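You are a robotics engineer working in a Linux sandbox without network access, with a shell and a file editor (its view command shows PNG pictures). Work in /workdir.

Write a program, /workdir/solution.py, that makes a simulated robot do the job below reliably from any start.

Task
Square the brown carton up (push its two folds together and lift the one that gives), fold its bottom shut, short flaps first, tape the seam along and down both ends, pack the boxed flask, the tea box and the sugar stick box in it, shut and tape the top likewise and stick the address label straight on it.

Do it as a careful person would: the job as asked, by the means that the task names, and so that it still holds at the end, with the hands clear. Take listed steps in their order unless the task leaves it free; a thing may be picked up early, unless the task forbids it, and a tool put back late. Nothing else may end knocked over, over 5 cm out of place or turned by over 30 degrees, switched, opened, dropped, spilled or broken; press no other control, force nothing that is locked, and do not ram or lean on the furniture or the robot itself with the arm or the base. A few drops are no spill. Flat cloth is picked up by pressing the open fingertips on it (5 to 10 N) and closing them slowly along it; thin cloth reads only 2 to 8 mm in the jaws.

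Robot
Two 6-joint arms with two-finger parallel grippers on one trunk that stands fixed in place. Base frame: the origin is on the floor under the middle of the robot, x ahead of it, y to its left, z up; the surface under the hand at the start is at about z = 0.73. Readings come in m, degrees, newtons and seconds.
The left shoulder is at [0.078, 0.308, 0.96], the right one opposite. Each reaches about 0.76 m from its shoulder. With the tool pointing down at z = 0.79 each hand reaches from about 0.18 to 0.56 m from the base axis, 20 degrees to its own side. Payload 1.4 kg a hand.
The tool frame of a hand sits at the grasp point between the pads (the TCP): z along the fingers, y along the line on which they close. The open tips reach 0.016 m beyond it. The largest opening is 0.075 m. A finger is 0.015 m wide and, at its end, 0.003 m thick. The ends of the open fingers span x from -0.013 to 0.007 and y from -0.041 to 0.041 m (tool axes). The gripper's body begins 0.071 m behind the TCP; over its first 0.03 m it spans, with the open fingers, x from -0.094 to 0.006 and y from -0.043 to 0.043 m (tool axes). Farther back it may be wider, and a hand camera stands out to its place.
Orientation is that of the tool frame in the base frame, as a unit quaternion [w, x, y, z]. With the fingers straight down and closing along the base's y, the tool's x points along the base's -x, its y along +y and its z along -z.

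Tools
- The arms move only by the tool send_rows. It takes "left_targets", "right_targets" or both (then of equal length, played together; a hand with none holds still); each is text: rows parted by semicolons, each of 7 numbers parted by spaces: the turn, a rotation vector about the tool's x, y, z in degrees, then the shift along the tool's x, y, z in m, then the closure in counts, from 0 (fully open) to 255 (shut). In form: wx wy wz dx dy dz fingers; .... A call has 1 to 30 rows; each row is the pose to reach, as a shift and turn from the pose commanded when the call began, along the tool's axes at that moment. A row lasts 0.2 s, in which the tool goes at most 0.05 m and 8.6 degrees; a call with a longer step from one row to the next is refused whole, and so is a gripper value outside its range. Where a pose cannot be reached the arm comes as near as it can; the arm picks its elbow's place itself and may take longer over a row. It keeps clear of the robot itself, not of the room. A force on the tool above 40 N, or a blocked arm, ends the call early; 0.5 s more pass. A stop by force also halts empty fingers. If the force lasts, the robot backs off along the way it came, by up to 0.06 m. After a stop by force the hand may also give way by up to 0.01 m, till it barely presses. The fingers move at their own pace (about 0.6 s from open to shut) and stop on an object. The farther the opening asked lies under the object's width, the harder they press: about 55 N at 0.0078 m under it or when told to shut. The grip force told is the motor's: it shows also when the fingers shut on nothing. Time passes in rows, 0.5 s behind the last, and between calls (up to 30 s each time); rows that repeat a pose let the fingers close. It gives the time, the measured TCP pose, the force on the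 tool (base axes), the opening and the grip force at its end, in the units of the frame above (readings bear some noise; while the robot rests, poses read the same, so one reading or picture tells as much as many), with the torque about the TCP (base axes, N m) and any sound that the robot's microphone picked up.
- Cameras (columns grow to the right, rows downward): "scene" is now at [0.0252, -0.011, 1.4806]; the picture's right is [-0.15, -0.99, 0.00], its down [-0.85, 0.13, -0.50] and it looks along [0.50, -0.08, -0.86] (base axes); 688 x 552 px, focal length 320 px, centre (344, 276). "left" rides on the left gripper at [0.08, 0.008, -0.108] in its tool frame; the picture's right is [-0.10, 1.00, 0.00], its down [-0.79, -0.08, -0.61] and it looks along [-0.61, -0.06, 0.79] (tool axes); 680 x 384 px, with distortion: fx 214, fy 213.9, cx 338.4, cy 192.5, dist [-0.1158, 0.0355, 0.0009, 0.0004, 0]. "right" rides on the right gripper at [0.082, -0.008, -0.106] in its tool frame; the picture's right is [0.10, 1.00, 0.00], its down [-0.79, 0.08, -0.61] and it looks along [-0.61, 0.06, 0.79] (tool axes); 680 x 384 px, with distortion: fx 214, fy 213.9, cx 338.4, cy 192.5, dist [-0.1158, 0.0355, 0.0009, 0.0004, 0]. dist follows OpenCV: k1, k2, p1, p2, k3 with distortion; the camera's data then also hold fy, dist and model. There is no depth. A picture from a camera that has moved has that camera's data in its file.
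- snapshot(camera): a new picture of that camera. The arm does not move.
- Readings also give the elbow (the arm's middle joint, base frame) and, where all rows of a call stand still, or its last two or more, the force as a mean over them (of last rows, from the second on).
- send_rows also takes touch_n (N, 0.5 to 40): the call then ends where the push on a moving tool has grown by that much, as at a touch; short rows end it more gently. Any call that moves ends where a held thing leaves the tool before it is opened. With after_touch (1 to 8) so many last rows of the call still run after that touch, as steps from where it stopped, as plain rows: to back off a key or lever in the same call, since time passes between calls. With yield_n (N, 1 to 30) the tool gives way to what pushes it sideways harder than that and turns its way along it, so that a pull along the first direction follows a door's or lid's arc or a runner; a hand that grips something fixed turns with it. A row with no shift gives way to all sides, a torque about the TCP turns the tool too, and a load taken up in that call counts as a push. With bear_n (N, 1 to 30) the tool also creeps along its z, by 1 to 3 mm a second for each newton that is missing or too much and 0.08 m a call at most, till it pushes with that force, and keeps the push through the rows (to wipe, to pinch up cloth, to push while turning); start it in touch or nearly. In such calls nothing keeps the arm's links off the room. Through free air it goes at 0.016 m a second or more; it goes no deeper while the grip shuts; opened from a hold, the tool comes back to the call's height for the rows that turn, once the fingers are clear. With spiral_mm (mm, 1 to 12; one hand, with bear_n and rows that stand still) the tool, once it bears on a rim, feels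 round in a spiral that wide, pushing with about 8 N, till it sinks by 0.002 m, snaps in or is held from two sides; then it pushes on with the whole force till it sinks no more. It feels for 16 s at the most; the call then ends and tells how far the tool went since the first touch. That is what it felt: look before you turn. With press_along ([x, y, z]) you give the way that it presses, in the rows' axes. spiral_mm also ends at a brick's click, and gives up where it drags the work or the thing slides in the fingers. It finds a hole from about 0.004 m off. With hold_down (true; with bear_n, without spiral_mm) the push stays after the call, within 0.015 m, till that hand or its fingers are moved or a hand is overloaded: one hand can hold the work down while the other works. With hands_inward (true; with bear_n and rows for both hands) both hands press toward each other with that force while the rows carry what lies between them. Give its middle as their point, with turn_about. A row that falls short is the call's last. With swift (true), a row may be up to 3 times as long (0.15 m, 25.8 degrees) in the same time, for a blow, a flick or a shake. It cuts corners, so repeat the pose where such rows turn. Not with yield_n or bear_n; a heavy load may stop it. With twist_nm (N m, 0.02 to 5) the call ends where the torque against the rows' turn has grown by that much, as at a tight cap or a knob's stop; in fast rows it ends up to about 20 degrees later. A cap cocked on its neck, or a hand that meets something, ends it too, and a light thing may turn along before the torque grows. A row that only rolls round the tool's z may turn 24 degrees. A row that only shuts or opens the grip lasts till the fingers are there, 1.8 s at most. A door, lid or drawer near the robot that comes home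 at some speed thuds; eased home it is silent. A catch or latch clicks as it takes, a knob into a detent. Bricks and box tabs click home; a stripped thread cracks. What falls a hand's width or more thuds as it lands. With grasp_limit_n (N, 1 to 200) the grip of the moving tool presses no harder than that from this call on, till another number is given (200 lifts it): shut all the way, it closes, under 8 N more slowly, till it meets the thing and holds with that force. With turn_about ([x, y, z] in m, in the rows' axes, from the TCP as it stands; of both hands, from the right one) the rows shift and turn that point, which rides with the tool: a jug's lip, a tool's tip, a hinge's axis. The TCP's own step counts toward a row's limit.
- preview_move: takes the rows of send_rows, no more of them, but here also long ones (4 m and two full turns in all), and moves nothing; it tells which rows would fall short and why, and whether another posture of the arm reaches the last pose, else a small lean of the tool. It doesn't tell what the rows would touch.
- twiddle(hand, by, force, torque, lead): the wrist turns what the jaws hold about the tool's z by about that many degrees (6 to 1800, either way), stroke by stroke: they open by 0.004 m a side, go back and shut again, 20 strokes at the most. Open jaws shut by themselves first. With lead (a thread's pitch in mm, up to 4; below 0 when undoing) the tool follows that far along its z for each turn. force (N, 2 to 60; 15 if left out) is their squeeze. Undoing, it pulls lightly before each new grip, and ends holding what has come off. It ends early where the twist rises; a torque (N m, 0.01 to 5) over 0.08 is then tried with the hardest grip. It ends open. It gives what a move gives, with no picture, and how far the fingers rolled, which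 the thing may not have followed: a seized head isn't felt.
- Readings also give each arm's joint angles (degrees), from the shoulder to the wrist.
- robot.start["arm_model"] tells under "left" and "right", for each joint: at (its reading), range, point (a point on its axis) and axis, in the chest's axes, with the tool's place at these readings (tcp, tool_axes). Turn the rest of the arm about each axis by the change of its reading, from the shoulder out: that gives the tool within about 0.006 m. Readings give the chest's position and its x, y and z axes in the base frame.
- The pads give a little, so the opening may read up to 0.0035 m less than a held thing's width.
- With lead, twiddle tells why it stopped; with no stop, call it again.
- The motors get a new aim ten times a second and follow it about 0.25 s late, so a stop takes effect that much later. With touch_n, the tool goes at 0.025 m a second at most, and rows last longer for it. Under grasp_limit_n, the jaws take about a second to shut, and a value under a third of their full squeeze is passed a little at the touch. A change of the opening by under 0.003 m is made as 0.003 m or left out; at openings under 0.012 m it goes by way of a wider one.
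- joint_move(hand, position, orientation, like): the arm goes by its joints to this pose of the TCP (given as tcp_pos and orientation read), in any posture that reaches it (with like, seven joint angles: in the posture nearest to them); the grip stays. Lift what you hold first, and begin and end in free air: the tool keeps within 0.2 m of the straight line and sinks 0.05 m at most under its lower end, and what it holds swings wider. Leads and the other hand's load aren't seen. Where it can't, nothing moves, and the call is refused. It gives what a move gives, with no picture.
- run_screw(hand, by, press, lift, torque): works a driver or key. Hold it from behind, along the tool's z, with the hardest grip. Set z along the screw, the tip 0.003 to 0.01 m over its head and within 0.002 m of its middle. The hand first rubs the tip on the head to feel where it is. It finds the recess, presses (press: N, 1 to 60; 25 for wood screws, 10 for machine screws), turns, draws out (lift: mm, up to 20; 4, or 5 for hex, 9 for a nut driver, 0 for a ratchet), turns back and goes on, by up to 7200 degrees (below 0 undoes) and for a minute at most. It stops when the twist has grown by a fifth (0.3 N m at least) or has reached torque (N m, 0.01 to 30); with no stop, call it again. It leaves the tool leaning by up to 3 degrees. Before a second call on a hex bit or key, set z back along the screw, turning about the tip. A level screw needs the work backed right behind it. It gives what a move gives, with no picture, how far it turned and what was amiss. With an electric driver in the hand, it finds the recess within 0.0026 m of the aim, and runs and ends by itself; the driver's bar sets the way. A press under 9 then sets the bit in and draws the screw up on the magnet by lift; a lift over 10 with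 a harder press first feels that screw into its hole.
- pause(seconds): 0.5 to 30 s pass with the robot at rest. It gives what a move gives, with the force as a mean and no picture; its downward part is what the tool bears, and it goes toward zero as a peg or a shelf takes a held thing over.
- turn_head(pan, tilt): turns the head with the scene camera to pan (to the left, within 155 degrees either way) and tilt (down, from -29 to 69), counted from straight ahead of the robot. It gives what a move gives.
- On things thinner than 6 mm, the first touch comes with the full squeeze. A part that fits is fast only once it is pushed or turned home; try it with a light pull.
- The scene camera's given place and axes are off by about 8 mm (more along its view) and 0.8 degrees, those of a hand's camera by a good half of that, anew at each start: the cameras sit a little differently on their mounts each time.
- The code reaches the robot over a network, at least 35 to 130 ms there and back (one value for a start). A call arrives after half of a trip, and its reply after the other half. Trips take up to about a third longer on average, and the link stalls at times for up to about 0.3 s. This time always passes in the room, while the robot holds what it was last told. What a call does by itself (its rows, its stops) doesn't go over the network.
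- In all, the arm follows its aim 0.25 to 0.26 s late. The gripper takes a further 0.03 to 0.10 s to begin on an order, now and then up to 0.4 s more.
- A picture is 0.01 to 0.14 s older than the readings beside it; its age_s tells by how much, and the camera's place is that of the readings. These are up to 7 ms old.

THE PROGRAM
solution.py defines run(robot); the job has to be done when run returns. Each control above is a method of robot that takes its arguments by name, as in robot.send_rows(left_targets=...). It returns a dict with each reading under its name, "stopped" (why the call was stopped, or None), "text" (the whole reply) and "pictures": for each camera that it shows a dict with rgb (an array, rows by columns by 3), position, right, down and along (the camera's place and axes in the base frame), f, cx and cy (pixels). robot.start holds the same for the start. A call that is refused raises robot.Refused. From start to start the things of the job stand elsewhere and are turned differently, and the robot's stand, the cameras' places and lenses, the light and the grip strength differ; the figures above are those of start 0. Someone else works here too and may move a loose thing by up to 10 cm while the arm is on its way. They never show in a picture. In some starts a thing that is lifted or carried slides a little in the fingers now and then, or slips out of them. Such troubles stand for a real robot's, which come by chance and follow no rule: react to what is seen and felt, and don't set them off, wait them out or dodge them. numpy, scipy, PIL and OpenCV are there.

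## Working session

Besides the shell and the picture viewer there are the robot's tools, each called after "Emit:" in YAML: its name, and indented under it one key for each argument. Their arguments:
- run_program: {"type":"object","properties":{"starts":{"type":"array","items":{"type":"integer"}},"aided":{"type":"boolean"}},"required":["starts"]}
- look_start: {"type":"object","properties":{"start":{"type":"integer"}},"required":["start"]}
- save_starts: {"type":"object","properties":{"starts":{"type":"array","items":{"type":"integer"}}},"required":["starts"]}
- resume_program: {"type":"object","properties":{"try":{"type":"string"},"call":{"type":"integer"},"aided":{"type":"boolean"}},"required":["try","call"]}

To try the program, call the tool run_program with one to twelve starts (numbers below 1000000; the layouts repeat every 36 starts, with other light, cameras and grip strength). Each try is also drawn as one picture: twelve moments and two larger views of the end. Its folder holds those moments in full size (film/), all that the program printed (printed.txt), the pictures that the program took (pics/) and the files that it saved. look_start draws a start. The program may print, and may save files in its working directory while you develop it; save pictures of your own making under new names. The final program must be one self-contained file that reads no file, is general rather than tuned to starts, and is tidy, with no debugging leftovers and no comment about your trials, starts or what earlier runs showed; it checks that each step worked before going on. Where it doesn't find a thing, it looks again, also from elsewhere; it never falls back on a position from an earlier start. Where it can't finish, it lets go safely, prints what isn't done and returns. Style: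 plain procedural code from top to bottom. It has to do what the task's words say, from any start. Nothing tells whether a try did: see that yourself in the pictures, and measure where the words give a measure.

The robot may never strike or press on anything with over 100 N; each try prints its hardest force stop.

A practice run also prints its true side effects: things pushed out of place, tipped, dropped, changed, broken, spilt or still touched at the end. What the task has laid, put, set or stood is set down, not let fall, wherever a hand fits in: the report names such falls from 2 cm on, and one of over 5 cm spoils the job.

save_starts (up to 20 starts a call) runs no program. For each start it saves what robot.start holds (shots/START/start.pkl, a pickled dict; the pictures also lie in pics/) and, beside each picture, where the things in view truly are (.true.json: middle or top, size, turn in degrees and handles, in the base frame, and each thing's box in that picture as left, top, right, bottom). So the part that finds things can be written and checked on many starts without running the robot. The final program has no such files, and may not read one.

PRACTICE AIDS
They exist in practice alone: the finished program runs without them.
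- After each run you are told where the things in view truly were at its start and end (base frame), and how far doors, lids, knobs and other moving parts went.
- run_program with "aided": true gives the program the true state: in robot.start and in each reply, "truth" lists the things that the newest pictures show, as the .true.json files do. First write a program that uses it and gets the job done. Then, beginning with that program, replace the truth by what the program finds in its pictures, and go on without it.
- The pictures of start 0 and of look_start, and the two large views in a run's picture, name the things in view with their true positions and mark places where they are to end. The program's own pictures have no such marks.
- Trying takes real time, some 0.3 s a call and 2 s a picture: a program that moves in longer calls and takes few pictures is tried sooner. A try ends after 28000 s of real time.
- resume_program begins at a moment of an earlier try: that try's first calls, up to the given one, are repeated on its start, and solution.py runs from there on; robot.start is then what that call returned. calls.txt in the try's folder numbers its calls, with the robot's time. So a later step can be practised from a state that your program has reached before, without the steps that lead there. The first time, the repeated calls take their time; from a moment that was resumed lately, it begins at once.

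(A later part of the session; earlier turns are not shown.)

Emit:
run_program:
  starts: [146,152,153,154,155,156,157,158,159,160,161,162]
  aided: false

```text
start 146: the program ran to its end; ended at 583 s after 375 calls; force stops 0; side effects: none; picture: runs/133_start146/film.png
truly, at the start (base frame, m): boxed flask middle [0.399, 0.099, 0.757], turned 90.0 degrees; brown carton inside top [0.493, -0.215, 0.818], turned -90.0 degrees; tea box middle [0.518, 0.171, 0.751], turned 33.0 degrees; sugar stick box middle [0.548, -0.028, 0.747], turned 0.0 degrees; address label middle [0.663, 0.06, 0.805], turned -90.0 degrees; brown carton front bottom flap middle [0.444, -0.215, 0.732], turned to 0.0 degrees (shut 90.0, open 0.0); brown carton left bottom flap middle [0.448, -0.18, 0.739], turned to 0.0 degrees (shut 90.0, open 0.0); brown carton back bottom flap middle [0.444, -0.385, 0.742], turned to 0.0 degrees (shut 90.0, open 0.0); brown carton left wall middle [0.538, -0.18, 0.739], turned to 2.0 degrees (shut 90.0, open 0.0); brown carton back wall middle [0.538, -0.385, 0.742], turned to 178.0 degrees (shut 90.0, open 0.0); brown carton left top flap middle [0.628, -0.18, 0.739], turned to 0.0 degrees (shut 90.0, open 0.0); brown carton front top flap middle [0.632, -0.215, 0.732], turned to 0.0 degrees (shut 90.0, open 0.0); brown carton back top flap middle [0.632, -0.385, 0.742], turned to 0.0 degrees (shut 90.0, open 0.0); label feeder middle [0.689, 0.06, 0.767], turned -90.0 degrees
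truly, at the end (base frame, m): brown carton middle [0.39, -0.023, 0.782], turned 143.0 degrees; boxed flask middle [0.444, 0.286, 0.757], turned 160.0 degrees; brown carton inside top [0.443, 0.047, 0.738], turned 143.0 degrees; tea box middle [0.549, 0.159, 0.751], turned -27.0 degrees; sugar stick box middle [0.585, 0.313, 0.747], turned -16.0 degrees; address label middle [0.663, 0.06, 0.805], turned -90.0 degrees; red tape gun middle [0.464, -0.468, 0.759], turned 65.0 degrees
truly, parts that move: brown carton front bottom flap turns from 90 (shut) to 0 (open) degrees: 0 at the start, -4.3 to 90.3 on the way, 90.2 at the end; brown carton left bottom flap turns from 90 (shut) to 0 (open) degrees: 0 at the start, -0.1 to 119.4 on the way, 89.9 at the end; brown carton back bottom flap turns from 90 (shut) to 0 (open) degrees: 0 at the start, -7 to 90.3 on the way, 90.2 at the end; brown carton left wall turns from 90 (shut) to 0 (open) degrees: 2 at the start, 2 to 106.4 on the way, 87.7 at the end; brown carton back wall turns from 90 (shut) to 0 (open) degrees: 178 at the start, 73.6 to 178 on the way, 92.3 at the end; brown carton left top flap turns from 90 (shut) to 0 (open) degrees: 0 at the start, -3.1 to 10.6 on the way, -1.5 at the end; brown carton front top flap turns from 90 (shut) to 0 (open) degrees: 0 at the start, -4 to 5.2 on the way, -0.6 at the end; brown carton back top flap turns from 90 (shut) to 0 (open) degrees: 0 at the start, -1.9 to 0.9 on the way, 0.1 at the end
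Trying to pack the flask: can't find the tea.
Trying to pack the flask: can't find the tea.
Trying to pack the flask: can't find the tea.
Trying to pack the flask: can't find the tea.
Trying to pack the flask: can't find the tea.
Trying to pack the flask: can't find the tea.
Trying to pack the flask: can't find the tea.
Trying to pack the flask: can't find the tea.
Trying to pack the flask: can't find the tea.
Not done: pack the flask, pack the tea, pack the sugar, shut and tape the top, put the gun back, stick the label on.

start 152: the program ran to its end; ended at 886 s after 487 calls; force stops 0; side effects: none; picture: runs/133_start152/film.png
truly, at the start (base frame, m): boxed flask middle [0.422, 0.148, 0.757], turned -92.0 degrees; brown carton inside top [0.445, -0.114, 0.818], turned -80.0 degrees; tea box middle [0.525, 0.305, 0.751], turned 108.0 degrees; sugar stick box middle [0.528, 0.119, 0.747], turned -13.0 degrees; address label middle [0.652, 0.206, 0.805], turned -85.0 degrees; brown carton left bottom flap middle [0.395, -0.087, 0.739], turned to 0.0 degrees (shut 90.0, open 0.0); brown carton front bottom flap middle [0.397, -0.122, 0.732], turned to 0.0 degrees (shut 90.0, open 0.0); brown carton left wall middle [0.483, -0.072, 0.739], turned to 2.0 degrees (shut 90.0, open 0.0); brown carton back bottom flap middle [0.425, -0.29, 0.742], turned to 0.0 degrees (shut 90.0, open 0.0); brown carton left top flap middle [0.572, -0.057, 0.739], turned to 0.0 degrees (shut 90.0, open 0.0); brown carton back wall middle [0.517, -0.274, 0.742], turned to 178.0 degrees (shut 90.0, open 0.0); brown carton back top flap middle [0.61, -0.259, 0.742], turned to 0.0 degrees (shut 90.0, open 0.0)
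truly, at the end (base frame, m): brown carton middle [0.444, -0.239, 0.782], turned 148.0 degrees; boxed flask middle [0.535, -0.125, 0.764], turned 148.0 degrees; brown carton inside top [0.49, -0.165, 0.738], turned 148.0 degrees; sugar stick box middle [0.504, -0.238, 0.755], turned -34.0 degrees; address label middle [0.508, -0.127, 0.835], turned -122.0 degrees
truly, parts that move: brown carton left bottom flap turns from 90 (shut) to 0 (open) degrees: 0 at the start, -0.4 to 118.2 on the way, 89.8 at the end; brown carton front bottom flap turns from 90 (shut) to 0 (open) degrees: 0 at the start, -0.9 to 90.3 on the way, 90 at the end; brown carton left wall turns from 90 (shut) to 0 (open) degrees: 2 at the start, 2 to 105.5 on the way, 87.8 at the end; brown carton back bottom flap turns from 90 (shut) to 0 (open) degrees: 0 at the start, -8 to 90.3 on the way, 90 at the end; brown carton left top flap turns from 90 (shut) to 0 (open) degrees: 0 at the start, -4.6 to 114.3 on the way, 90 at the end; brown carton back wall turns from 90 (shut) to 0 (open) degrees: 178 at the start, 74.5 to 178 on the way, 92.2 at the end; brown carton back top flap turns from 90 (shut) to 0 (open) degrees: 0 at the start, -1.7 to 90.3 on the way, 90.3 at the end; brown carton front top flap turns from 90 (shut) to 0 (open) degrees: 0 at the start, -3.3 to 90.3 on the way, 90.2 at the end
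Trying to square the carton: the flask was moved.
The carton is packed, taped and labelled.

start 153: the program ran to its end; ended at 980 s after 521 calls; force stops 0; side effects: sugar stick box was let fall 2 cm into its place; picture: runs/133_start153/film.png
truly, at the start (base frame, m): boxed flask middle [0.378, 0.195, 0.757], turned -90.0 degrees; brown carton inside top [0.487, -0.056, 0.818], turned -95.0 degrees; tea box middle [0.504, 0.3, 0.751], turned 173.0 degrees; sugar stick box middle [0.498, 0.122, 0.747], turned 0.0 degrees; address label middle [0.613, 0.21, 0.805], turned -90.0 degrees; brown carton front bottom flap middle [0.438, -0.051, 0.732], turned to 0.0 degrees (shut 90.0, open 0.0); brown carton back bottom flap middle [0.422, -0.22, 0.742], turned to 0.0 degrees (shut 90.0, open 0.0); brown carton left bottom flap middle [0.445, -0.016, 0.739], turned to 0.0 degrees (shut 90.0, open 0.0); brown carton left wall middle [0.535, -0.025, 0.739], turned to 2.0 degrees (shut 90.0, open 0.0); brown carton back wall middle [0.515, -0.229, 0.742], turned to 178.0 degrees (shut 90.0, open 0.0); label feeder middle [0.639, 0.21, 0.767], turned -90.0 degrees
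truly, at the end (base frame, m): brown carton middle [0.433, -0.235, 0.782], turned 151.0 degrees; brown carton inside top [0.475, -0.159, 0.738], turned 151.0 degrees; sugar stick box middle [0.486, -0.226, 0.755], turned -35.0 degrees; address label middle [0.494, -0.123, 0.835], turned -119.0 degrees; red tape gun middle [0.541, -0.5, 0.759], turned 11.0 degrees
truly, parts that move: brown carton front bottom flap turns from 90 (shut) to 0 (open) degrees: 0 at the start, -1.4 to 90.3 on the way, 90 at the end; brown carton back bottom flap turns from 90 (shut) to 0 (open) degrees: 0 at the start, -6.8 to 90.3 on the way, 90 at the end; brown carton left bottom flap turns from 90 (shut) to 0 (open) degrees: 0 at the start, -0.3 to 120.4 on the way, 89.8 at the end; brown carton left wall turns from 90 (shut) to 0 (open) degrees: 2 at the start, 2 to 108.5 on the way, 87.7 at the end; brown carton back wall turns from 90 (shut) to 0 (open) degrees: 178 at the start, 71.5 to 178 on the way, 92.3 at the end; brown carton left top flap turns from 90 (shut) to 0 (open) degrees: 0 at the start, -8.4 to 114.8 on the way, 90 at the end; brown carton front top flap turns from 90 (shut) to 0 (open) degrees: 0 at the start, -2.1 to 90.3 on the way, 90.2 at the end; brown carton back top flap turns from 90 (shut) to 0 (open) degrees: 0 at the start, -2.1 to 90.3 on the way, 90.2 at the end
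The carton is packed, taped and labelled.

start 154: the program ran to its end; ended at 943 s after 515 calls; force stops 0; side effects: none; picture: runs/133_start154/film.png
truly, at the start (base frame, m): brown carton middle [0.296, -0.214, 0.732], turned -83.0 degrees; boxed flask middle [0.263, 0.082, 0.757], turned -78.0 degrees; brown carton inside top [0.252, -0.219, 0.818], turned -83.0 degrees; tea box middle [0.392, 0.043, 0.751], turned -12.0 degrees; sugar stick box middle [0.541, -0.094, 0.747], turned 30.0 degrees; address label middle [0.539, 0.059, 0.805], turned -86.0 degrees; brown carton left wall middle [0.292, -0.179, 0.739], turned to 2.0 degrees (shut 90.0, open 0.0); brown carton back wall middle [0.316, -0.382, 0.742], turned to 178.0 degrees (shut 90.0, open 0.0); brown carton front top flap middle [0.389, -0.203, 0.732], turned to 0.0 degrees (shut 90.0, open 0.0); brown carton left top flap middle [0.381, -0.168, 0.739], turned to 0.0 degrees (shut 90.0, open 0.0); brown carton back top flap middle [0.409, -0.372, 0.742], turned to 0.0 degrees (shut 90.0, open 0.0); brown carton front bottom flap middle [0.203, -0.225, 0.732], turned to 0.0 degrees (shut 90.0, open 0.0); brown carton left bottom flap middle [0.203, -0.189, 0.739], turned to 0.0 degrees (shut 90.0, open 0.0); brown carton back bottom flap middle [0.223, -0.393, 0.742], turned to 0.0 degrees (shut 90.0, open 0.0)
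truly, at the end (base frame, m): brown carton middle [0.394, -0.273, 0.782], turned 151.0 degrees; sugar stick box middle [0.463, -0.272, 0.755], turned -28.0 degrees; address label middle [0.461, -0.159, 0.835], turned -121.0 degrees; brown carton front top flap middle [0.415, -0.236, 0.833], turned to 90.2 degrees (shut 90.0, open 0.0); red tape gun middle [0.503, -0.677, 0.759], turned -6.0 degrees
truly, parts that move: brown carton left wall turns from 90 (shut) to 0 (open) degrees: 2 at the start, 2 to 106.9 on the way, 89.6 at the end; brown carton back wall turns from 90 (shut) to 0 (open) degrees: 178 at the start, 73.1 to 178 on the way, 90.4 at the end; brown carton front top flap turns from 90 (shut) to 0 (open) degrees: 0 at the start, -3.1 to 90.3 on the way, 90.2 at the end; brown carton left top flap turns from 90 (shut) to 0 (open) degrees: 0 at the start, -3.7 to 113 on the way, 89.9 at the end; brown carton back top flap turns from 90 (shut) to 0 (open) degrees: 0 at the start, -1.2 to 90.3 on the way, 90.2 at the end; brown carton front bottom flap turns from 90 (shut) to 0 (open) degrees: 0 at the start, -0.8 to 90.3 on the way, 90 at the end; brown carton left bottom flap turns from 90 (shut) to 0 (open) degrees: 0 at the start, 0 to 118.8 on the way, 89.8 at the end; brown carton back bottom flap turns from 90 (shut) to 0 (open) degrees: 0 at the start, -7.4 to 90.3 on the way, 90 at the end
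Trying to shut and tape the bottom: stopped in row 7 (right hand): the held thing left the tool; the commanded pose is now the measured one.
The carton is packed, taped and labelled.

start 155: the program ran to its end; ended at 951 s after 509 calls; force stops 0; side effects: none; picture: runs/133_start155/film.png
truly, at the start (base frame, m): boxed flask middle [0.258, 0.119, 0.757], turned -94.0 degrees; brown carton inside top [0.381, -0.093, 0.818], turned -95.0 degrees; tea box middle [0.413, 0.252, 0.751], turned -170.0 degrees; sugar stick box middle [0.381, 0.102, 0.747], turned -4.0 degrees; address label middle [0.55, 0.119, 0.805], turned -78.0 degrees; brown carton front bottom flap middle [0.332, -0.088, 0.732], turned to 0.0 degrees (shut 90.0, open 0.0); brown carton left bottom flap middle [0.339, -0.054, 0.739], turned to 0.0 degrees (shut 90.0, open 0.0); brown carton back bottom flap middle [0.316, -0.258, 0.742], turned to 0.0 degrees (shut 90.0, open 0.0); brown carton left wall middle [0.428, -0.062, 0.739], turned to 2.0 degrees (shut 90.0, open 0.0); brown carton back wall middle [0.409, -0.266, 0.742], turned to 178.0 degrees (shut 90.0, open 0.0); label feeder middle [0.575, 0.124, 0.767], turned -78.0 degrees; brown carton front top flap middle [0.518, -0.106, 0.732], turned to 0.0 degrees (shut 90.0, open 0.0); brown carton left top flap middle [0.518, -0.071, 0.739], turned to 0.0 degrees (shut 90.0, open 0.0); brown carton back top flap middle [0.503, -0.275, 0.742], turned to 0.0 degrees (shut 90.0, open 0.0)
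truly, at the end (base frame, m): brown carton middle [0.407, -0.252, 0.782], turned 150.0 degrees; brown carton inside top [0.45, -0.177, 0.738], turned 150.0 degrees; sugar stick box middle [0.469, -0.256, 0.755], turned -31.0 degrees; address label middle [0.471, -0.14, 0.835], turned -121.0 degrees; red tape gun middle [0.526, -0.566, 0.759], turned 11.0 degrees
truly, parts that move: brown carton front bottom flap turns from 90 (shut) to 0 (open) degrees: 0 at the start, -1.4 to 90.3 on the way, 90 at the end; brown carton left bottom flap turns from 90 (shut) to 0 (open) degrees: 0 at the start, 0 to 142.9 on the way, 89.7 at the end; brown carton back bottom flap turns from 90 (shut) to 0 (open) degrees: 0 at the start, -7.5 to 90.3 on the way, 90 at the end; brown carton left wall turns from 90 (shut) to 0 (open) degrees: 2 at the start, 2 to 105.2 on the way, 87.7 at the end; brown carton back wall turns from 90 (shut) to 0 (open) degrees: 178 at the start, 74.8 to 178 on the way, 92.3 at the end; brown carton front top flap turns from 90 (shut) to 0 (open) degrees: 0 at the start, -2.8 to 90.3 on the way, 90.2 at the end; brown carton left top flap turns from 90 (shut) to 0 (open) degrees: 0 at the start, -3.1 to 115.2 on the way, 90 at the end; brown carton back top flap turns from 90 (shut) to 0 (open) degrees: 0 at the start, -1.3 to 90.3 on the way, 90.2 at the end
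Trying to square the carton: the flask was moved.
Trying to pack the tea: stopped in row 6 (left hand): the held thing left the tool; the commanded pose is now the measured one.
The carton is packed, taped and labelled.

start 156: the program ran to its end; ended at 878 s after 497 calls; force stops 0; side effects: none; picture: runs/133_start156/film.png
truly, at the start (base frame, m): brown carton middle [0.479, -0.229, 0.732], turned -71.0 degrees; boxed flask middle [0.332, 0.096, 0.757], turned -86.0 degrees; brown carton inside top [0.437, -0.244, 0.818], turned -71.0 degrees; tea box middle [0.459, 0.054, 0.751], turned 18.0 degrees; sugar stick box middle [0.479, 0.201, 0.747], turned -163.0 degrees; address label middle [0.635, -0.008, 0.805], turned -86.0 degrees; brown carton left bottom flap middle [0.382, -0.226, 0.739], turned to 0.0 degrees (shut 90.0, open 0.0); brown carton front bottom flap middle [0.39, -0.261, 0.732], turned to 0.0 degrees (shut 90.0, open 0.0); brown carton left wall middle [0.467, -0.196, 0.739], turned to 2.0 degrees (shut 90.0, open 0.0); brown carton back bottom flap middle [0.447, -0.421, 0.742], turned to 0.0 degrees (shut 90.0, open 0.0); brown carton left top flap middle [0.552, -0.166, 0.739], turned to 0.0 degrees (shut 90.0, open 0.0); brown carton back wall middle [0.535, -0.39, 0.742], turned to 178.0 degrees (shut 90.0, open 0.0); brown carton front top flap middle [0.567, -0.198, 0.732], turned to 0.0 degrees (shut 90.0, open 0.0); brown carton back top flap middle [0.624, -0.359, 0.742], turned to 0.0 degrees (shut 90.0, open 0.0)
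truly, at the end (base frame, m): brown carton middle [0.444, -0.346, 0.782], turned 163.0 degrees; sugar stick box middle [0.508, -0.332, 0.755], turned 167.0 degrees; address label middle [0.489, -0.222, 0.836], turned -108.0 degrees; brown carton front top flap middle [0.457, -0.305, 0.833], turned to 90.2 degrees (shut 90.0, open 0.0); brown carton right top flap middle [0.397, -0.241, 0.829], turned to 89.9 degrees (shut 90.0, open 0.0); brown carton right wall middle [0.356, -0.227, 0.782], turned to 91.4 degrees (shut 90.0, open 0.0)
truly, parts that move: brown carton left bottom flap turns from 90 (shut) to 0 (open) degrees: 0 at the start, 0 to 120.6 on the way, 89.7 at the end; brown carton front bottom flap turns from 90 (shut) to 0 (open) degrees: 0 at the start, -1.4 to 90.3 on the way, 90 at the end; brown carton left wall turns from 90 (shut) to 0 (open) degrees: 2 at the start, 2 to 135 on the way, 91.4 at the end; brown carton back bottom flap turns from 90 (shut) to 0 (open) degrees: 0 at the start, -6.9 to 90.3 on the way, 90 at the end; brown carton left top flap turns from 90 (shut) to 0 (open) degrees: 0 at the start, -1.6 to 115.1 on the way, 89.9 at the end; brown carton back wall turns from 90 (shut) to 0 (open) degrees: 178 at the start, 45 to 178 on the way, 88.6 at the end; brown carton front top flap turns from 90 (shut) to 0 (open) degrees: 0 at the start, -2.7 to 90.3 on the way, 90.2 at the end; brown carton back top flap turns from 90 (shut) to 0 (open) degrees: 0 at the start, -1.6 to 90.3 on the way, 90.2 at the end
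The carton is packed, taped and labelled.

start 157: the program ran to its end; ended at 1155 s after 638 calls; force stops 0; side effects: none; picture: runs/133_start157/film.png
truly, at the start (base frame, m): brown carton middle [0.48, -0.224, 0.732], turned -93.0 degrees; boxed flask middle [0.266, 0.058, 0.757], turned 96.0 degrees; brown carton inside top [0.436, -0.222, 0.818], turned -93.0 degrees; tea box middle [0.403, 0.119, 0.751], turned 27.0 degrees; sugar stick box middle [0.395, -0.005, 0.747], turned -134.0 degrees; address label middle [0.513, 0.06, 0.805], turned -90.0 degrees; brown carton front bottom flap middle [0.387, -0.22, 0.732], turned to 0.0 degrees (shut 90.0, open 0.0); brown carton left bottom flap middle [0.392, -0.185, 0.739], turned to 0.0 degrees (shut 90.0, open 0.0); brown carton back bottom flap middle [0.379, -0.389, 0.742], turned to 0.0 degrees (shut 90.0, open 0.0); brown carton left wall middle [0.482, -0.189, 0.739], turned to 2.0 degrees (shut 90.0, open 0.0); brown carton back wall middle [0.473, -0.394, 0.742], turned to 178.0 degrees (shut 90.0, open 0.0); brown carton left top flap middle [0.572, -0.193, 0.739], turned to 0.0 degrees (shut 90.0, open 0.0); brown carton front top flap middle [0.574, -0.228, 0.732], turned to 0.0 degrees (shut 90.0, open 0.0); brown carton back top flap middle [0.566, -0.398, 0.742], turned to 0.0 degrees (shut 90.0, open 0.0); label feeder middle [0.539, 0.06, 0.767], turned -90.0 degrees; red tape gun middle [0.442, -0.651, 0.759], turned 10.0 degrees
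truly, at the end (base frame, m): brown carton middle [0.422, -0.269, 0.782], turned 153.0 degrees; brown carton inside top [0.462, -0.192, 0.738], turned 153.0 degrees; sugar stick box middle [0.488, -0.27, 0.755], turned 155.0 degrees; address label middle [0.487, -0.156, 0.836], turned -118.0 degrees; red tape gun middle [0.444, -0.651, 0.759], turned 11.0 degrees; brown carton front top flap middle [0.442, -0.231, 0.833], turned to 90.2 degrees (shut 90.0, open 0.0)
truly, parts that move: brown carton front bottom flap turns from 90 (shut) to 0 (open) degrees: 0 at the start, -0.9 to 90.3 on the way, 90 at the end; brown carton left bottom flap turns from 90 (shut) to 0 (open) degrees: 0 at the start, 0 to 121 on the way, 89.7 at the end; brown carton back bottom flap turns from 90 (shut) to 0 (open) degrees: 0 at the start, -8.2 to 90.3 on the way, 90 at the end; brown carton left wall turns from 90 (shut) to 0 (open) degrees: 2 at the start, 2 to 103.2 on the way, 90.6 at the end; brown carton back wall turns from 90 (shut) to 0 (open) degrees: 178 at the start, 76.8 to 178 on the way, 89.4 at the end; brown carton left top flap turns from 90 (shut) to 0 (open) degrees: 0 at the start, -4.1 to 110.8 on the way, 90 at the end; brown carton front top flap turns from 90 (shut) to 0 (open) degrees: 0 at the start, -3 to 90.3 on the way, 90.2 at the end; brown carton back top flap turns from 90 (shut) to 0 (open) degrees: 0 at the start, -1.5 to 90.3 on the way, 90.2 at the end
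Trying to square the carton: the fingers aren't at the folds.
Trying to square the carton: the fingers aren't at the folds.
Trying to square the carton: the fingers aren't at the folds.
Trying to square the carton: the fingers aren't at the folds.
Trying to pack the tea: the carton was moved.
The carton is packed, taped and labelled.

start 158: the program ran to its end; ended at 938 s after 508 calls; force stops 0; side effects: none; picture: runs/133_start158/film.png
truly, at the start (base frame, m): brown carton middle [0.439, -0.098, 0.732], turned -105.0 degrees; boxed flask middle [0.309, 0.176, 0.757], turned -90.0 degrees; brown carton inside top [0.396, -0.087, 0.818], turned -105.0 degrees; tea box middle [0.41, 0.232, 0.751], turned -85.0 degrees; sugar stick box middle [0.568, 0.097, 0.747], turned 5.0 degrees; address label middle [0.618, 0.211, 0.805], turned -91.0 degrees; brown carton front bottom flap middle [0.348, -0.074, 0.732], turned to 0.0 degrees (shut 90.0, open 0.0); brown carton left bottom flap middle [0.361, -0.041, 0.739], turned to 0.0 degrees (shut 90.0, open 0.0); brown carton back bottom flap middle [0.304, -0.238, 0.742], turned to 0.0 degrees (shut 90.0, open 0.0); brown carton left wall middle [0.448, -0.064, 0.739], turned to 2.0 degrees (shut 90.0, open 0.0); brown carton right bottom flap middle [0.299, -0.272, 0.735], turned to -0.0 degrees (shut 90.0, open 0.0); brown carton back wall middle [0.395, -0.262, 0.742], turned to 178.0 degrees (shut 90.0, open 0.0); brown carton front top flap middle [0.53, -0.123, 0.732], turned to 0.0 degrees (shut 90.0, open 0.0); brown carton left top flap middle [0.535, -0.088, 0.739], turned to 0.0 degrees (shut 90.0, open 0.0); brown carton back top flap middle [0.485, -0.287, 0.742], turned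 to 0.0 degrees (shut 90.0, open 0.0)
truly, at the end (base frame, m): brown carton middle [0.42, -0.211, 0.782], turned 154.0 degrees; brown carton inside top [0.459, -0.133, 0.738], turned 154.0 degrees; sugar stick box middle [0.483, -0.204, 0.755], turned -26.0 degrees; address label middle [0.482, -0.093, 0.835], turned -117.0 degrees
truly, parts that move: brown carton front bottom flap turns from 90 (shut) to 0 (open) degrees: 0 at the start, -1.1 to 90.3 on the way, 90 at the end; brown carton left bottom flap turns from 90 (shut) to 0 (open) degrees: 0 at the start, 0 to 120.7 on the way, 89.8 at the end; brown carton back bottom flap turns from 90 (shut) to 0 (open) degrees: 0 at the start, -7 to 90.3 on the way, 90 at the end; brown carton left wall turns from 90 (shut) to 0 (open) degrees: 2 at the start, 2 to 111 on the way, 90.3 at the end; brown carton right bottom flap turns from 90 (shut) to 0 (open) degrees: -0 at the start, -0.5 to 122.9 on the way, 89.7 at the end; brown carton back wall turns from 90 (shut) to 0 (open) degrees: 178 at the start, 69 to 178 on the way, 89.7 at the end; brown carton front top flap turns from 90 (shut) to 0 (open) degrees: 0 at the start, -1.6 to 90.3 on the way, 90.2 at the end; brown carton left top flap turns from 90 (shut) to 0 (open) degrees: 0 at the start, -3.7 to 115.1 on the way, 90 at the end
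The carton is packed, taped and labelled.

start 159: the program ran to its end; ended at 891 s after 484 calls; force stops 0; side effects: none; picture: runs/133_start159/film.png
truly, at the start (base frame, m): brown carton middle [0.449, -0.279, 0.732], turned -81.0 degrees; boxed flask middle [0.358, 0.031, 0.757], turned -94.0 degrees; brown carton inside top [0.405, -0.286, 0.818], turned -81.0 degrees; tea box middle [0.484, 0.11, 0.751], turned -26.0 degrees; sugar stick box middle [0.523, -0.069, 0.747], turned 8.0 degrees; address label middle [0.62, 0.083, 0.805], turned -96.0 degrees; brown carton left bottom flap middle [0.355, -0.258, 0.739], turned to 0.0 degrees (shut 90.0, open 0.0); brown carton front bottom flap middle [0.357, -0.293, 0.732], turned to 0.0 degrees (shut 90.0, open 0.0); brown carton left wall middle [0.444, -0.244, 0.739], turned to 2.0 degrees (shut 90.0, open 0.0); brown carton left top flap middle [0.533, -0.231, 0.739], turned to 0.0 degrees (shut 90.0, open 0.0); brown carton front top flap middle [0.542, -0.265, 0.732], turned to 0.0 degrees (shut 90.0, open 0.0); brown carton back bottom flap middle [0.382, -0.461, 0.742], turned to 0.0 degrees (shut 90.0, open 0.0); brown carton back wall middle [0.475, -0.447, 0.742], turned to 178.0 degrees (shut 90.0, open 0.0); brown carton back top flap middle [0.568, -0.433, 0.742], turned to 0.0 degrees (shut 90.0, open 0.0)
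truly, at the end (base frame, m): brown carton middle [0.451, -0.233, 0.782], turned 153.0 degrees; brown carton inside top [0.491, -0.156, 0.738], turned 153.0 degrees; sugar stick box middle [0.512, -0.227, 0.755], turned -23.0 degrees; address label middle [0.507, -0.116, 0.835], turned -118.0 degrees; red tape gun middle [0.542, -0.617, 0.759], turned 24.0 degrees
truly, parts that move: brown carton left bottom flap turns from 90 (shut) to 0 (open) degrees: 0 at the start, 0 to 114.8 on the way, 89.7 at the end; brown carton front bottom flap turns from 90 (shut) to 0 (open) degrees: 0 at the start, -1.3 to 90.3 on the way, 90 at the end; brown carton left wall turns from 90 (shut) to 0 (open) degrees: 2 at the start, 2 to 103.7 on the way, 87.7 at the end; brown carton left top flap turns from 90 (shut) to 0 (open) degrees: 0 at the start, -4.1 to 115.2 on the way, 90 at the end; brown carton front top flap turns from 90 (shut) to 0 (open) degrees: 0 at the start, -3.3 to 90.3 on the way, 90.2 at the end; brown carton back bottom flap turns from 90 (shut) to 0 (open) degrees: 0 at the start, -8.5 to 90.3 on the way, 90 at the end; brown carton back wall turns from 90 (shut) to 0 (open) degrees: 178 at the start, 76.3 to 178 on the way, 92.3 at the end; brown carton back top flap turns from 90 (shut) to 0 (open) degrees: 0 at the start, -2.1 to 90.3 on the way, 90.2 at the end
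The carton is packed, taped and labelled.

start 160: the program ran to its end; ended at 899 s after 503 calls; force stops 0; side effects: none; picture: runs/133_start160/film.png
truly, at the start (base frame, m): boxed flask middle [0.318, 0.051, 0.757], turned 84.0 degrees; brown carton inside top [0.452, -0.183, 0.818], turned -103.0 degrees; tea box middle [0.459, 0.156, 0.751], turned -5.0 degrees; sugar stick box middle [0.444, -0.003, 0.747], turned -9.0 degrees; address label middle [0.609, 0.086, 0.805], turned -102.0 degrees; brown carton left bottom flap middle [0.415, -0.139, 0.739], turned to 0.0 degrees (shut 90.0, open 0.0); brown carton front bottom flap middle [0.404, -0.172, 0.732], turned to 0.0 degrees (shut 90.0, open 0.0); brown carton back bottom flap middle [0.366, -0.338, 0.742], turned to 0.0 degrees (shut 90.0, open 0.0); brown carton left wall middle [0.503, -0.159, 0.739], turned to 2.0 degrees (shut 90.0, open 0.0); brown carton back wall middle [0.458, -0.359, 0.742], turned to 178.0 degrees (shut 90.0, open 0.0); label feeder middle [0.635, 0.081, 0.767], turned -102.0 degrees; brown carton left top flap middle [0.591, -0.178, 0.739], turned to 0.0 degrees (shut 90.0, open 0.0); brown carton back top flap middle [0.549, -0.379, 0.742], turned to 0.0 degrees (shut 90.0, open 0.0)
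truly, at the end (base frame, m): brown carton middle [0.443, -0.233, 0.782], turned 149.0 degrees; brown carton inside top [0.488, -0.159, 0.738], turned 149.0 degrees; sugar stick box middle [0.507, -0.235, 0.755], turned -31.0 degrees; address label middle [0.511, -0.12, 0.835], turned -121.0 degrees; red tape gun middle [0.534, -0.613, 0.759], turned -15.0 degrees
truly, parts that move: brown carton left bottom flap turns from 90 (shut) to 0 (open) degrees: 0 at the start, 0 to 126.1 on the way, 89.8 at the end; brown carton front bottom flap turns from 90 (shut) to 0 (open) degrees: 0 at the start, -0.6 to 90.3 on the way, 90 at the end; brown carton back bottom flap turns from 90 (shut) to 0 (open) degrees: 0 at the start, -8.1 to 90.3 on the way, 90 at the end; brown carton left wall turns from 90 (shut) to 0 (open) degrees: 2 at the start, 2 to 104.1 on the way, 88 at the end; brown carton back wall turns from 90 (shut) to 0 (open) degrees: 178 at the start, 75.9 to 178 on the way, 92 at the end; brown carton left top flap turns from 90 (shut) to 0 (open) degrees: 0 at the start, -2.8 to 111.9 on the way, 90 at the end; brown carton back top flap turns from 90 (shut) to 0 (open) degrees: 0 at the start, -1.2 to 90.3 on the way, 90.2 at the end; brown carton front top flap turns from 90 (shut) to 0 (open) degrees: 0 at the start, -2.9 to 90.3 on the way, 90.2 at the end
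Trying to pack the tea: the fingers don't get down beside the tea.
The carton is packed, taped and labelled.

start 161: the program ran to its end; ended at 883 s after 487 calls; force stops 0; side effects: none; picture: runs/133_start161/film.png
truly, at the start (base frame, m): boxed flask middle [0.378, 0.095, 0.757], turned -90.0 degrees; brown carton inside top [0.443, -0.165, 0.818], turned -90.0 degrees; tea box middle [0.502, 0.211, 0.751], turned -57.0 degrees; sugar stick box middle [0.532, 0.002, 0.747], turned 166.0 degrees; address label middle [0.613, 0.11, 0.805], turned -90.0 degrees; brown carton left bottom flap middle [0.398, -0.13, 0.739], turned to 0.0 degrees (shut 90.0, open 0.0); brown carton front bottom flap middle [0.394, -0.165, 0.732], turned to 0.0 degrees (shut 90.0, open 0.0); brown carton left wall middle [0.488, -0.13, 0.739], turned to 2.0 degrees (shut 90.0, open 0.0); brown carton back bottom flap middle [0.394, -0.335, 0.742], turned to 0.0 degrees (shut 90.0, open 0.0); brown carton back wall middle [0.488, -0.335, 0.742], turned to 178.0 degrees (shut 90.0, open 0.0); brown carton left top flap middle [0.578, -0.13, 0.739], turned to 0.0 degrees (shut 90.0, open 0.0); brown carton front top flap middle [0.582, -0.165, 0.732], turned to 0.0 degrees (shut 90.0, open 0.0); brown carton back top flap middle [0.582, -0.335, 0.742], turned to 0.0 degrees (shut 90.0, open 0.0); label feeder middle [0.639, 0.11, 0.767], turned -90.0 degrees
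truly, at the end (base frame, m): brown carton middle [0.414, -0.235, 0.782], turned 154.0 degrees; brown carton inside top [0.452, -0.157, 0.738], turned 154.0 degrees; sugar stick box middle [0.473, -0.229, 0.755], turned 154.0 degrees; address label middle [0.47, -0.113, 0.835], turned -117.0 degrees; red tape gun middle [0.545, -0.602, 0.759], turned 12.0 degrees
truly, parts that move: brown carton left bottom flap turns from 90 (shut) to 0 (open) degrees: 0 at the start, 0 to 112.3 on the way, 89.8 at the end; brown carton front bottom flap turns from 90 (shut) to 0 (open) degrees: 0 at the start, -4.6 to 90.3 on the way, 90 at the end; brown carton left wall turns from 90 (shut) to 0 (open) degrees: 2 at the start, 2 to 106.1 on the way, 88.2 at the end; brown carton back bottom flap turns from 90 (shut) to 0 (open) degrees: 0 at the start, -7.8 to 90.3 on the way, 90 at the end; brown carton back wall turns from 90 (shut) to 0 (open) degrees: 178 at the start, 73.9 to 178 on the way, 91.8 at the end; brown carton left top flap turns from 90 (shut) to 0 (open) degrees: 0 at the start, -3.8 to 115.1 on the way, 90 at the end; brown carton front top flap turns from 90 (shut) to 0 (open) degrees: 0 at the start, -1.6 to 90.3 on the way, 90.2 at the end; brown carton back top flap turns from 90 (shut) to 0 (open) degrees: 0 at the start, -2.6 to 90.3 on the way, 90.2 at the end
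The carton is packed, taped and labelled.

start 162: the program ran to its end; ended at 943 s after 488 calls; force stops 0; side effects: none; picture: runs/133_start162/film.png
truly, at the start (base frame, m): brown carton middle [0.487, -0.173, 0.732], turned -73.0 degrees; boxed flask middle [0.385, 0.124, 0.757], turned -87.0 degrees; brown carton inside top [0.444, -0.186, 0.818], turned -73.0 degrees; tea box middle [0.515, 0.17, 0.751], turned 89.0 degrees; sugar stick box middle [0.508, 0.028, 0.747], turned 25.0 degrees; address label middle [0.677, 0.02, 0.805], turned -88.0 degrees; brown carton left bottom flap middle [0.39, -0.166, 0.739], turned to 0.0 degrees (shut 90.0, open 0.0); brown carton front bottom flap middle [0.397, -0.201, 0.732], turned to 0.0 degrees (shut 90.0, open 0.0); brown carton left wall middle [0.476, -0.14, 0.739], turned to 2.0 degrees (shut 90.0, open 0.0); brown carton back bottom flap middle [0.446, -0.363, 0.742], turned to 0.0 degrees (shut 90.0, open 0.0); brown carton back wall middle [0.536, -0.336, 0.742], turned to 178.0 degrees (shut 90.0, open 0.0); brown carton left top flap middle [0.562, -0.114, 0.739], turned to 0.0 degrees (shut 90.0, open 0.0); brown carton front top flap middle [0.576, -0.146, 0.732], turned to 0.0 degrees (shut 90.0, open 0.0); brown carton back top flap middle [0.626, -0.309, 0.742], turned to 0.0 degrees (shut 90.0, open 0.0)
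truly, at the end (base frame, m): brown carton middle [0.432, -0.293, 0.782], turned 163.0 degrees; sugar stick box middle [0.488, -0.276, 0.755], turned -13.0 degrees; address label middle [0.471, -0.164, 0.835], turned -108.0 degrees; brown carton front top flap middle [0.445, -0.252, 0.833], turned to 90.2 degrees (shut 90.0, open 0.0)
truly, parts that move: brown carton left bottom flap turns from 90 (shut) to 0 (open) degrees: 0 at the start, 0 to 124.7 on the way, 89.7 at the end; brown carton front bottom flap turns from 90 (shut) to 0 (open) degrees: 0 at the start, -0.7 to 90.3 on the way, 90 at the end; brown carton left wall turns from 90 (shut) to 0 (open) degrees: 2 at the start, 2 to 109 on the way, 88.5 at the end; brown carton back bottom flap turns from 90 (shut) to 0 (open) degrees: 0 at the start, -8.7 to 90.3 on the way, 90 at the end; brown carton back wall turns from 90 (shut) to 0 (open) degrees: 178 at the start, 71 to 178 on the way, 91.5 at the end; brown carton left top flap turns from 90 (shut) to 0 (open) degrees: 0 at the start, -2.6 to 115 on the way, 90 at the end; brown carton front top flap turns from 90 (shut) to 0 (open) degrees: 0 at the start, -2.2 to 90.3 on the way, 90.2 at the end; brown carton back top flap turns from 90 (shut) to 0 (open) degrees: 0 at the start, -1.1 to 90.3 on the way, 90.3 at the end
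The carton is packed, taped and labelled.
```

```bash
cd /workdir; cp solution.py solution_run133.py.bak
ls runs/133_start146/pics/*.png | sed 's/.*\///' | tr '\n' ' '; grep -n "survey(" solution.py
```

```text
000_left.png 000_right.png 000_scene.png 005_scene.png 006_scene.png 007_scene.png 009_left.png 012_left.png 014_left.png 017_left.png 019_left.png 022_scene.png 024_right.png 026_right.png 029_right.png 031_right.png 034_right.png 036_scene.png 037_scene.png 040_left.png 046_scene.png 048_scene.png 055_left.png 061_scene.png 063_scene.png 070_left.png 076_scene.png 078_scene.png 085_scene.png 087_scene.png 094_scene.png 096_scene.png 103_scene.png 107_scene.png 122_scene.png 123_scene.png 124_scene.png 125_scene.png 127_scene.png 135_scene.png 136_scene.png 137_scene.png 138_scene.png 140_right.png 145_scene.png 147_scene.png 153_scene.png 154_scene.png 157_scene.png 167_scene.png 170_scene.png 183_scene.png 191_scene.png 197_scene.png 202_scene.png 204_right.png 209_scene.png 211_scene.png 254_scene.png 261_scene.png 262_scene.png 264_right.png 266_scene.png 267_scene.png 268_scene.png 271_scene.png 273_scene.png 282_scene.png 283_scene.png 284_scene.png 285_scene.png 287_scene.png 294_scene.png 295_scene.png 296_scene.png 298_scene.png 301_scene.png 304_scene.png 306_scene.png 307_scene.png 308_scene.png 310_scene.png 313_scene.png 316_scene.png 318_scene.png 319_scene.png 320_scene.png 322_scene.png 325_scene.png 328_scene.png 330_scene.png 331_scene.png 332_scene.png 334_scene.png 337_scene.png 340_scene.png 342_scene.png 343_scene.png 344_scene.png 346_scene.png 349_scene.png 352_scene.png 354_scene.png 355_scene.png 356_scene.png 358_scene.png 361_scene.png 364_scene.png 366_scene.png 367_scene.png 368_scene.png 370_scene.png 373_scene.png 376_scene.png 378_scene.png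 379_scene.png 380_scene.png 382_scene.png 385_scene.png 388_scene.png 390_scene.png 391_scene.png 392_scene.png 394_scene.png 397_scene.png 400_scene.png 793:def survey(*needed, close_view=None):
1008:    survey(*names)
1014:            survey(*names)
1077:        survey(name, close_view=view)
1147:    survey(name)
1236:            survey("gun")
1239:        survey("gun")
1424:    survey("flat")
2015:    survey("gun")
2057:    survey("gun")
2361:    survey(name)
2390:    survey(*needed, *[name for name in BOXES if name not in DONE])
2409:        survey(*[name for name in needed if name not in BOXES], *boxes)
```

View /workdir/runs/133_start146/film.png

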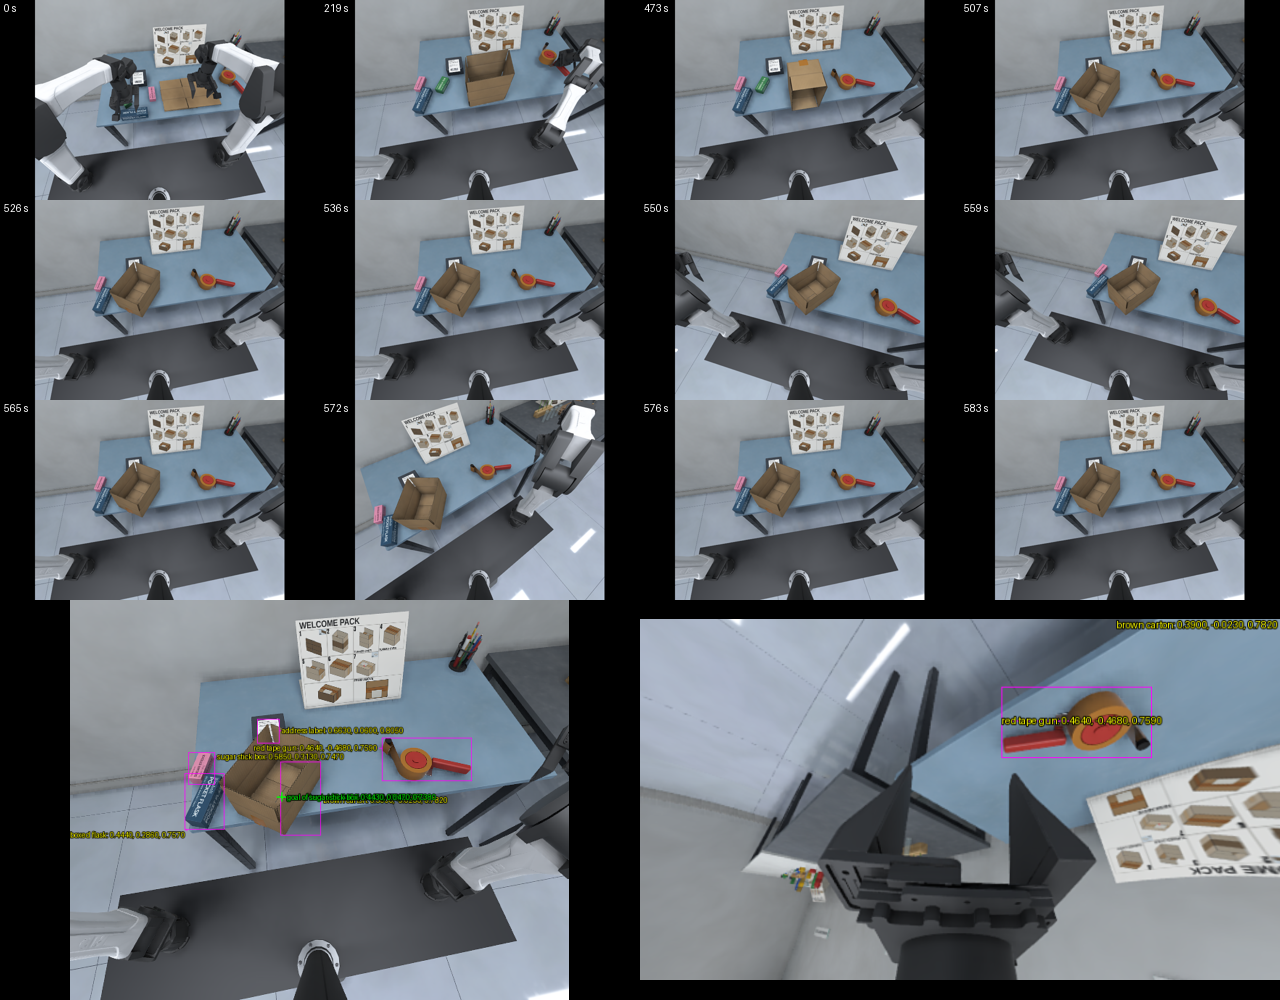

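```bash
cd /workdir && sed -n 2240,2422p solution.py
```

```text
    """Plans a stage at the place near a nominal one whose worst rating is best. A place chosen before is preferred."""
    steps = np.arange(-span, span + 0.001, step)
    options = [(np.hypot(dx, dy) / 0.4 + abs(more) / 100, (on_table(x + dx, y + dy), yaw + more)) for dx in steps for dy in steps for more in turns]
    if stage in PLAN:
        options.append((np.hypot(*(PLAN[stage][0][:2] - (x, y))) / 0.4 - 0.3, PLAN[stage]))
    score = -np.inf
    for cost, place in sorted(options, key=lambda option: option[0]):
        value = 0.8
        for rating in ratings:
            if value - cost > score:
                value = min(value, rating(place))
        if value - cost > score:
            PLAN[stage], score = place, value - cost
    return PLAN[stage]


def carton_for_packing():
    return carton_at("upright", THINGS["carton"] if STATE["form"] == "upright" else PLAN["pack"])


def make_plan():
    """Chooses the places, given the things that stay where they are. Returns the footprints that the boxes have to keep off."""
    fixed, zones = obstacles(*BOXES, "flat", "carton", "gun"), []
    centre, yaw, _ = STATE["gun place"]
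    back = choose("gun back", *centre[:2], yaw, (0, -9, 9, -17, 17), lambda place: gun_grasp(place, place, fixed)[0] + 0.4, span=0.02)
    choose("gun", 0.42, -0.5, 65, (0, -10, 10, -20), lambda place: clear((*place, (0.2, 0.1, 0.06)), fixed, 0.015),
           lambda place: grasp_ease("right", FOR_TAPING, place, fixed), lambda place: gun_grasp(back, place, fixed)[0] + 0.4)
    near = fixed + [(*PLAN["gun"], (0.307, 0.125, 0.058))]

    def stands(place, overhang=0.07):
        return clear(carton_at("upright", place), fixed, overhang)

    for form in ("upright",) if "bottom taped" in DONE else ("upright", "bottom up"):
        shut = choose("shut " + form, 0.455, -0.15, 5, (0, -7, 7), stands, lambda place: folding_ease(on_rim(form, place), near))
        tape = choose("tape " + form, 0.46, -0.13, 60, (0, -5, 7, 14), stands, lambda place: stands(blend(shut, place, 0.5)),
                      lambda place: taping_ease(on_rim(form, place), fixed),
                      lambda place: 1 if form == "upright" else tumbling_ease(place, place, HIGH_HOLD, near))
        if form == "bottom up":
            zones += [carton_at(form, blend(shut, tape, part)) for part in (0, 0.5, 1)]
    pack = choose("pack", 0.44, -0.08, 50, (0, -15, 15), lambda place: stands(place, 0.09), lambda place: packing_ease(place, fixed),
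                  lambda place: pinching_ease(on_rim("upright", place), near),
                  lambda place: standing_ease("on end", place, (place[0], place[1] - 90), near, 3)[0])
    tipped = (pack[0], pack[1] - 90)
    zones.append(carton_for_packing())
    if STATE["form"] not in ("on end", "upright"):
        centre, yaw = (THINGS["carton"] if "bottom taped" in DONE else PLAN["tape bottom up"])[:2]
        PLAN.pop("lift", None)
        start = choose("lift", *centre[:2], yaw, (0, -7, -14), stands, lambda place: 0.3 + tumbling_ease(place, place, LOW_HOLD, near), span=0.1)
        on_end = choose("on end", 0.43, -0.11, 0, (0, -10, -20), lambda place: clear(carton_at("on end", place), fixed, 0.07),
                        lambda place: 0.4 + min(clear(part, fixed, 0.15) for part in swept(start, place) + trail("on end", place, tipped)),
                        lambda place: tumbling_ease(start, place, TIPPING[1:] + ((90, 0.05, 0.03),), near),
                        lambda place: min(standing_ease("on end", (place[0] + off * X, place[1]), tipped, near)[0] for off in (-0.035, 0.02)))
        zones += [carton_at("bottom up", start), carton_at("on end", on_end), *swept(start, on_end), *trail("on end", on_end, tipped)]
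    if "flat" in THINGS:
        flat, around = THINGS["flat"], obstacles(*BOXES, "flat")

        def turnable(spot, yaw):
            return turning_ease(((spot, flat[1]), (spot, yaw)), around) + 0.3

        centre, yaw = choose("square", *flat[0][:2], flat[1], [0] + [yaw - flat[1] for yaw in range(-15, 21, 5)], *squaring_ratings(around),
                             lambda place: 1 if abs(place[1] - flat[1]) < 5 else max(turnable(*place), 0.5), span=0.16)
        spot = choose("turn", *centre[:2], yaw, (0,), lambda place: clear((*place, flat[2]), around, 0.16),
                      lambda place: min(turnable(*place), turnable(place[0] + 0.02 * (X - Y), yaw)))[0]
        zones += [flat, squaring_zone((centre, yaw)), (centre + (SPAN / 2 + 0.07) * heading(yaw + 90), yaw, (0.2, 0.14, 0.1))]
        if abs(yaw - flat[1]) > 5 and turning_ease((flat, (centre, yaw)), around) < 0:
            zones += [(spot, turned, flat[2]) for turned in (flat[1], yaw)]
    if "top taped" in DONE:
        centre, yaw, _ = THINGS["carton"]
        choose("label", *centre[:2], yaw, (0,), stands, lambda place: labelling_ease(place, fixed), span=0.16)
    return zones


def parked(name, things, zones):
    """How well a box keeps out of the way and lies ready for packing."""
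    others = [thing for other, thing in things.items() if other not in (name, "flat", "carton")]
    room_left = min(clear(things[name], zones + others, 0.025), 1)
    return room_left if room_left < 0 else min(room_left, packing_yaw(name, {**dict(enumerate(others)), name: things[name], "carton": carton_for_packing()})[0])


def shifting_grasp(name, goal, things):
    """The best hand, grasp and pair of yaws to take a box from where it lies to a goal."""
    others = [thing for other, thing in things.items() if other != name]
    options = []
    for hand in HANDS:
        for pitch, ahead in ((70, 0), (85, 0), (55, 0), (45, -0.03), (40, -0.04)):
            grasp = box_grasp(name, pitch, ahead)
            ends = [max((grasp_ease(hand, grasp, (place[0], yaw), others), yaw) for yaw in (wrap(place[1]), wrap(place[1] + 180)))
                    for place in (things[name], goal)]
            options.append((min(ends[0][0], ends[1][0]), hand, grasp, ends[0][1], ends[1][1]))
            if options[-1][0] > 0.6:
                return options[-1]
    return max(options, key=lambda option: option[0])


def draw_nearer(name):
    """Draws a box that can't be grasped where it lies to a better spot, with shut fingertips pressed on its top."""
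    (centre, yaw, size), things = THINGS[name], obstacles(name)
    outward = {hand: np.degrees(np.arctan2(*(centre - root(hand))[1::-1])) for hand in HANDS}

    def pressing(hand, pitch, shift, rise=0.0, push=(0, 0, 0)):
        R, tip = tool(outward[hand], pitch), centre + shift + (size[2] + 0.003 + rise) * Z
        return way(tip - R @ TIP, R, 0.0, push, tip)

    def rating(option):
        hand, pitch, shift = option
        there = {**THINGS, name: (centre + shift, yaw, size)}
        return min(ease(hand, [pressing(hand, pitch, part * shift, rise) for part in (0, 1) for rise in (0, 0.05)], things),
                   *[clear((centre + part * shift, yaw, size), things, 0.02) + 0.3 for part in (0.5, 1)],
                   max(packing_yaw(name, there)[0], shifting_grasp(name, there[name], there)[0] - 0.3))

    hand, pitch, shift = max([(hand, pitch, -distance * heading(outward[hand] + aside)) for hand in HANDS for pitch in (70, 55, 40)
                              for distance in (0.06, 0.035, 0.09, 0.13) for aside in (0, -35, 35, -70, 70)], key=rating)
    rest(*[other for other in HANDS if other != hand])
    travel(hand, pressing(hand, pitch, 0, 0.05))
    move(hand, pressing(hand, pitch, 0, 0.015), speed=0.06)
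    trim(hand)
    move(hand, pressing(hand, pitch, 0), pressing(hand, pitch, 0, 0, -5 * Z), speed=0.04)
    move(hand, *[pressing(hand, pitch, part * shift, 0, 2 * shift / np.linalg.norm(shift) - 5 * Z) for part in (0, 0.5, 1)], speed=0.05)
    THINGS[name], STATE["awkward"] = (centre + shift, yaw, size), None
    move(hand, pressing(hand, pitch, shift), pressing(hand, pitch, shift, 0.05), speed=0.08)
    rest(hand)
    survey(name)


def parking_moves(zones):
    """A few moves after which all boxes that lie on the table are well parked."""
    names = [name for name in BOXES if name in THINGS]
    near, left = STATE["edges"]
    chance, best, score = np.random.default_rng(0), [], min([parked(name, THINGS, zones) for name in names] + [1])
    for _ in range(60):
        if score > 0.25 - 0.15 * len(best):
            break
        things, moves, worst = dict(THINGS), [], 1
        for name in chance.permutation(names):
            if parked(name, things, zones) < 0.3 or chance.random() < 0.2:
                spots = [(on_table(*chance.uniform((near + 0.04, 0.05), (0.6, min(left - 0.03, 0.42)))), chance.uniform(-100, 20), things[name][2]) for _ in range(80)]
                goal = max(spots, key=lambda spot: parked(name, {**things, name: spot}, zones) - apart(spot, things[name]))
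                rating, *shift = shifting_grasp(name, goal, things)
                things[name], worst = goal, min(worst, rating + 0.3)
                moves.append((goal, *shift))
        value = min(worst, *[parked(name, things, zones) for name in names]) - 0.15 * len(moves)
        if value > score:
            best, score = moves, value
    return best


def prepare(*needed):
    """Looks at the table, plans the places and moves boxes that are in the way."""
    if "carton" in THINGS:
        find_carton()
    survey(*needed, *[name for name in BOXES if name not in DONE])
    for name in BOXES:
        if name in THINGS and STATE["form"] == "upright" and gap((THINGS[name][0], 0, (0, 0)), THINGS["carton"]) < 0:
            del THINGS[name]
            DONE.add(name)
        elif name in THINGS and THINGS[name][2][2] > THINGS[name][2][0]:
            lay_flat(name)
        elif name in THINGS and (STATE["awkward"] == name or shifting_grasp(name, THINGS[name], {name: THINGS[name]})[0] < 0):
            draw_nearer(name)
    zones, boxes = make_plan(), [name for name in BOXES if name in THINGS]
    for _ in range(3):
        moves = parking_moves(zones)
        if not moves:
            return
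        for goal, hand, grasp, yaw, goal_yaw in moves:
            rest(*[other for other in HANDS if other != hand])
            pick_up(hand, grasp, yaw)
            put_down(hand, (goal[0], goal_yaw))
        rest(*HANDS)
        survey(*[name for name in needed if name not in BOXES], *boxes)
        if min(parked(name, THINGS, zones) for name in boxes) > -0.3:
            return


# ---------------------------------------------------------------- the job

STEPS = [("find the things", get_bearings, lambda: "bearings" in DONE),
         ("square the carton", square_carton, lambda: STATE["form"] != "flat" and (STATE["form"] != "lying" or STATE["shear"] > -22)),
         ("stand it bottom up", stand_bottom_up, lambda: STATE["form"] not in ("flat", "lying")),
         ("shut and tape the bottom", lambda: shut_and_tape("bottom"), lambda: "bottom taped" in DONE),
         ("lay it on its end", lay_on_end, lambda: STATE["form"] in ("on end", "upright")),
         ("stand it upright", stand_upright, lambda: STATE["form"] == "upright"),
         ("pack the flask", lambda: pack("flask"), lambda: "flask" in DONE),
```

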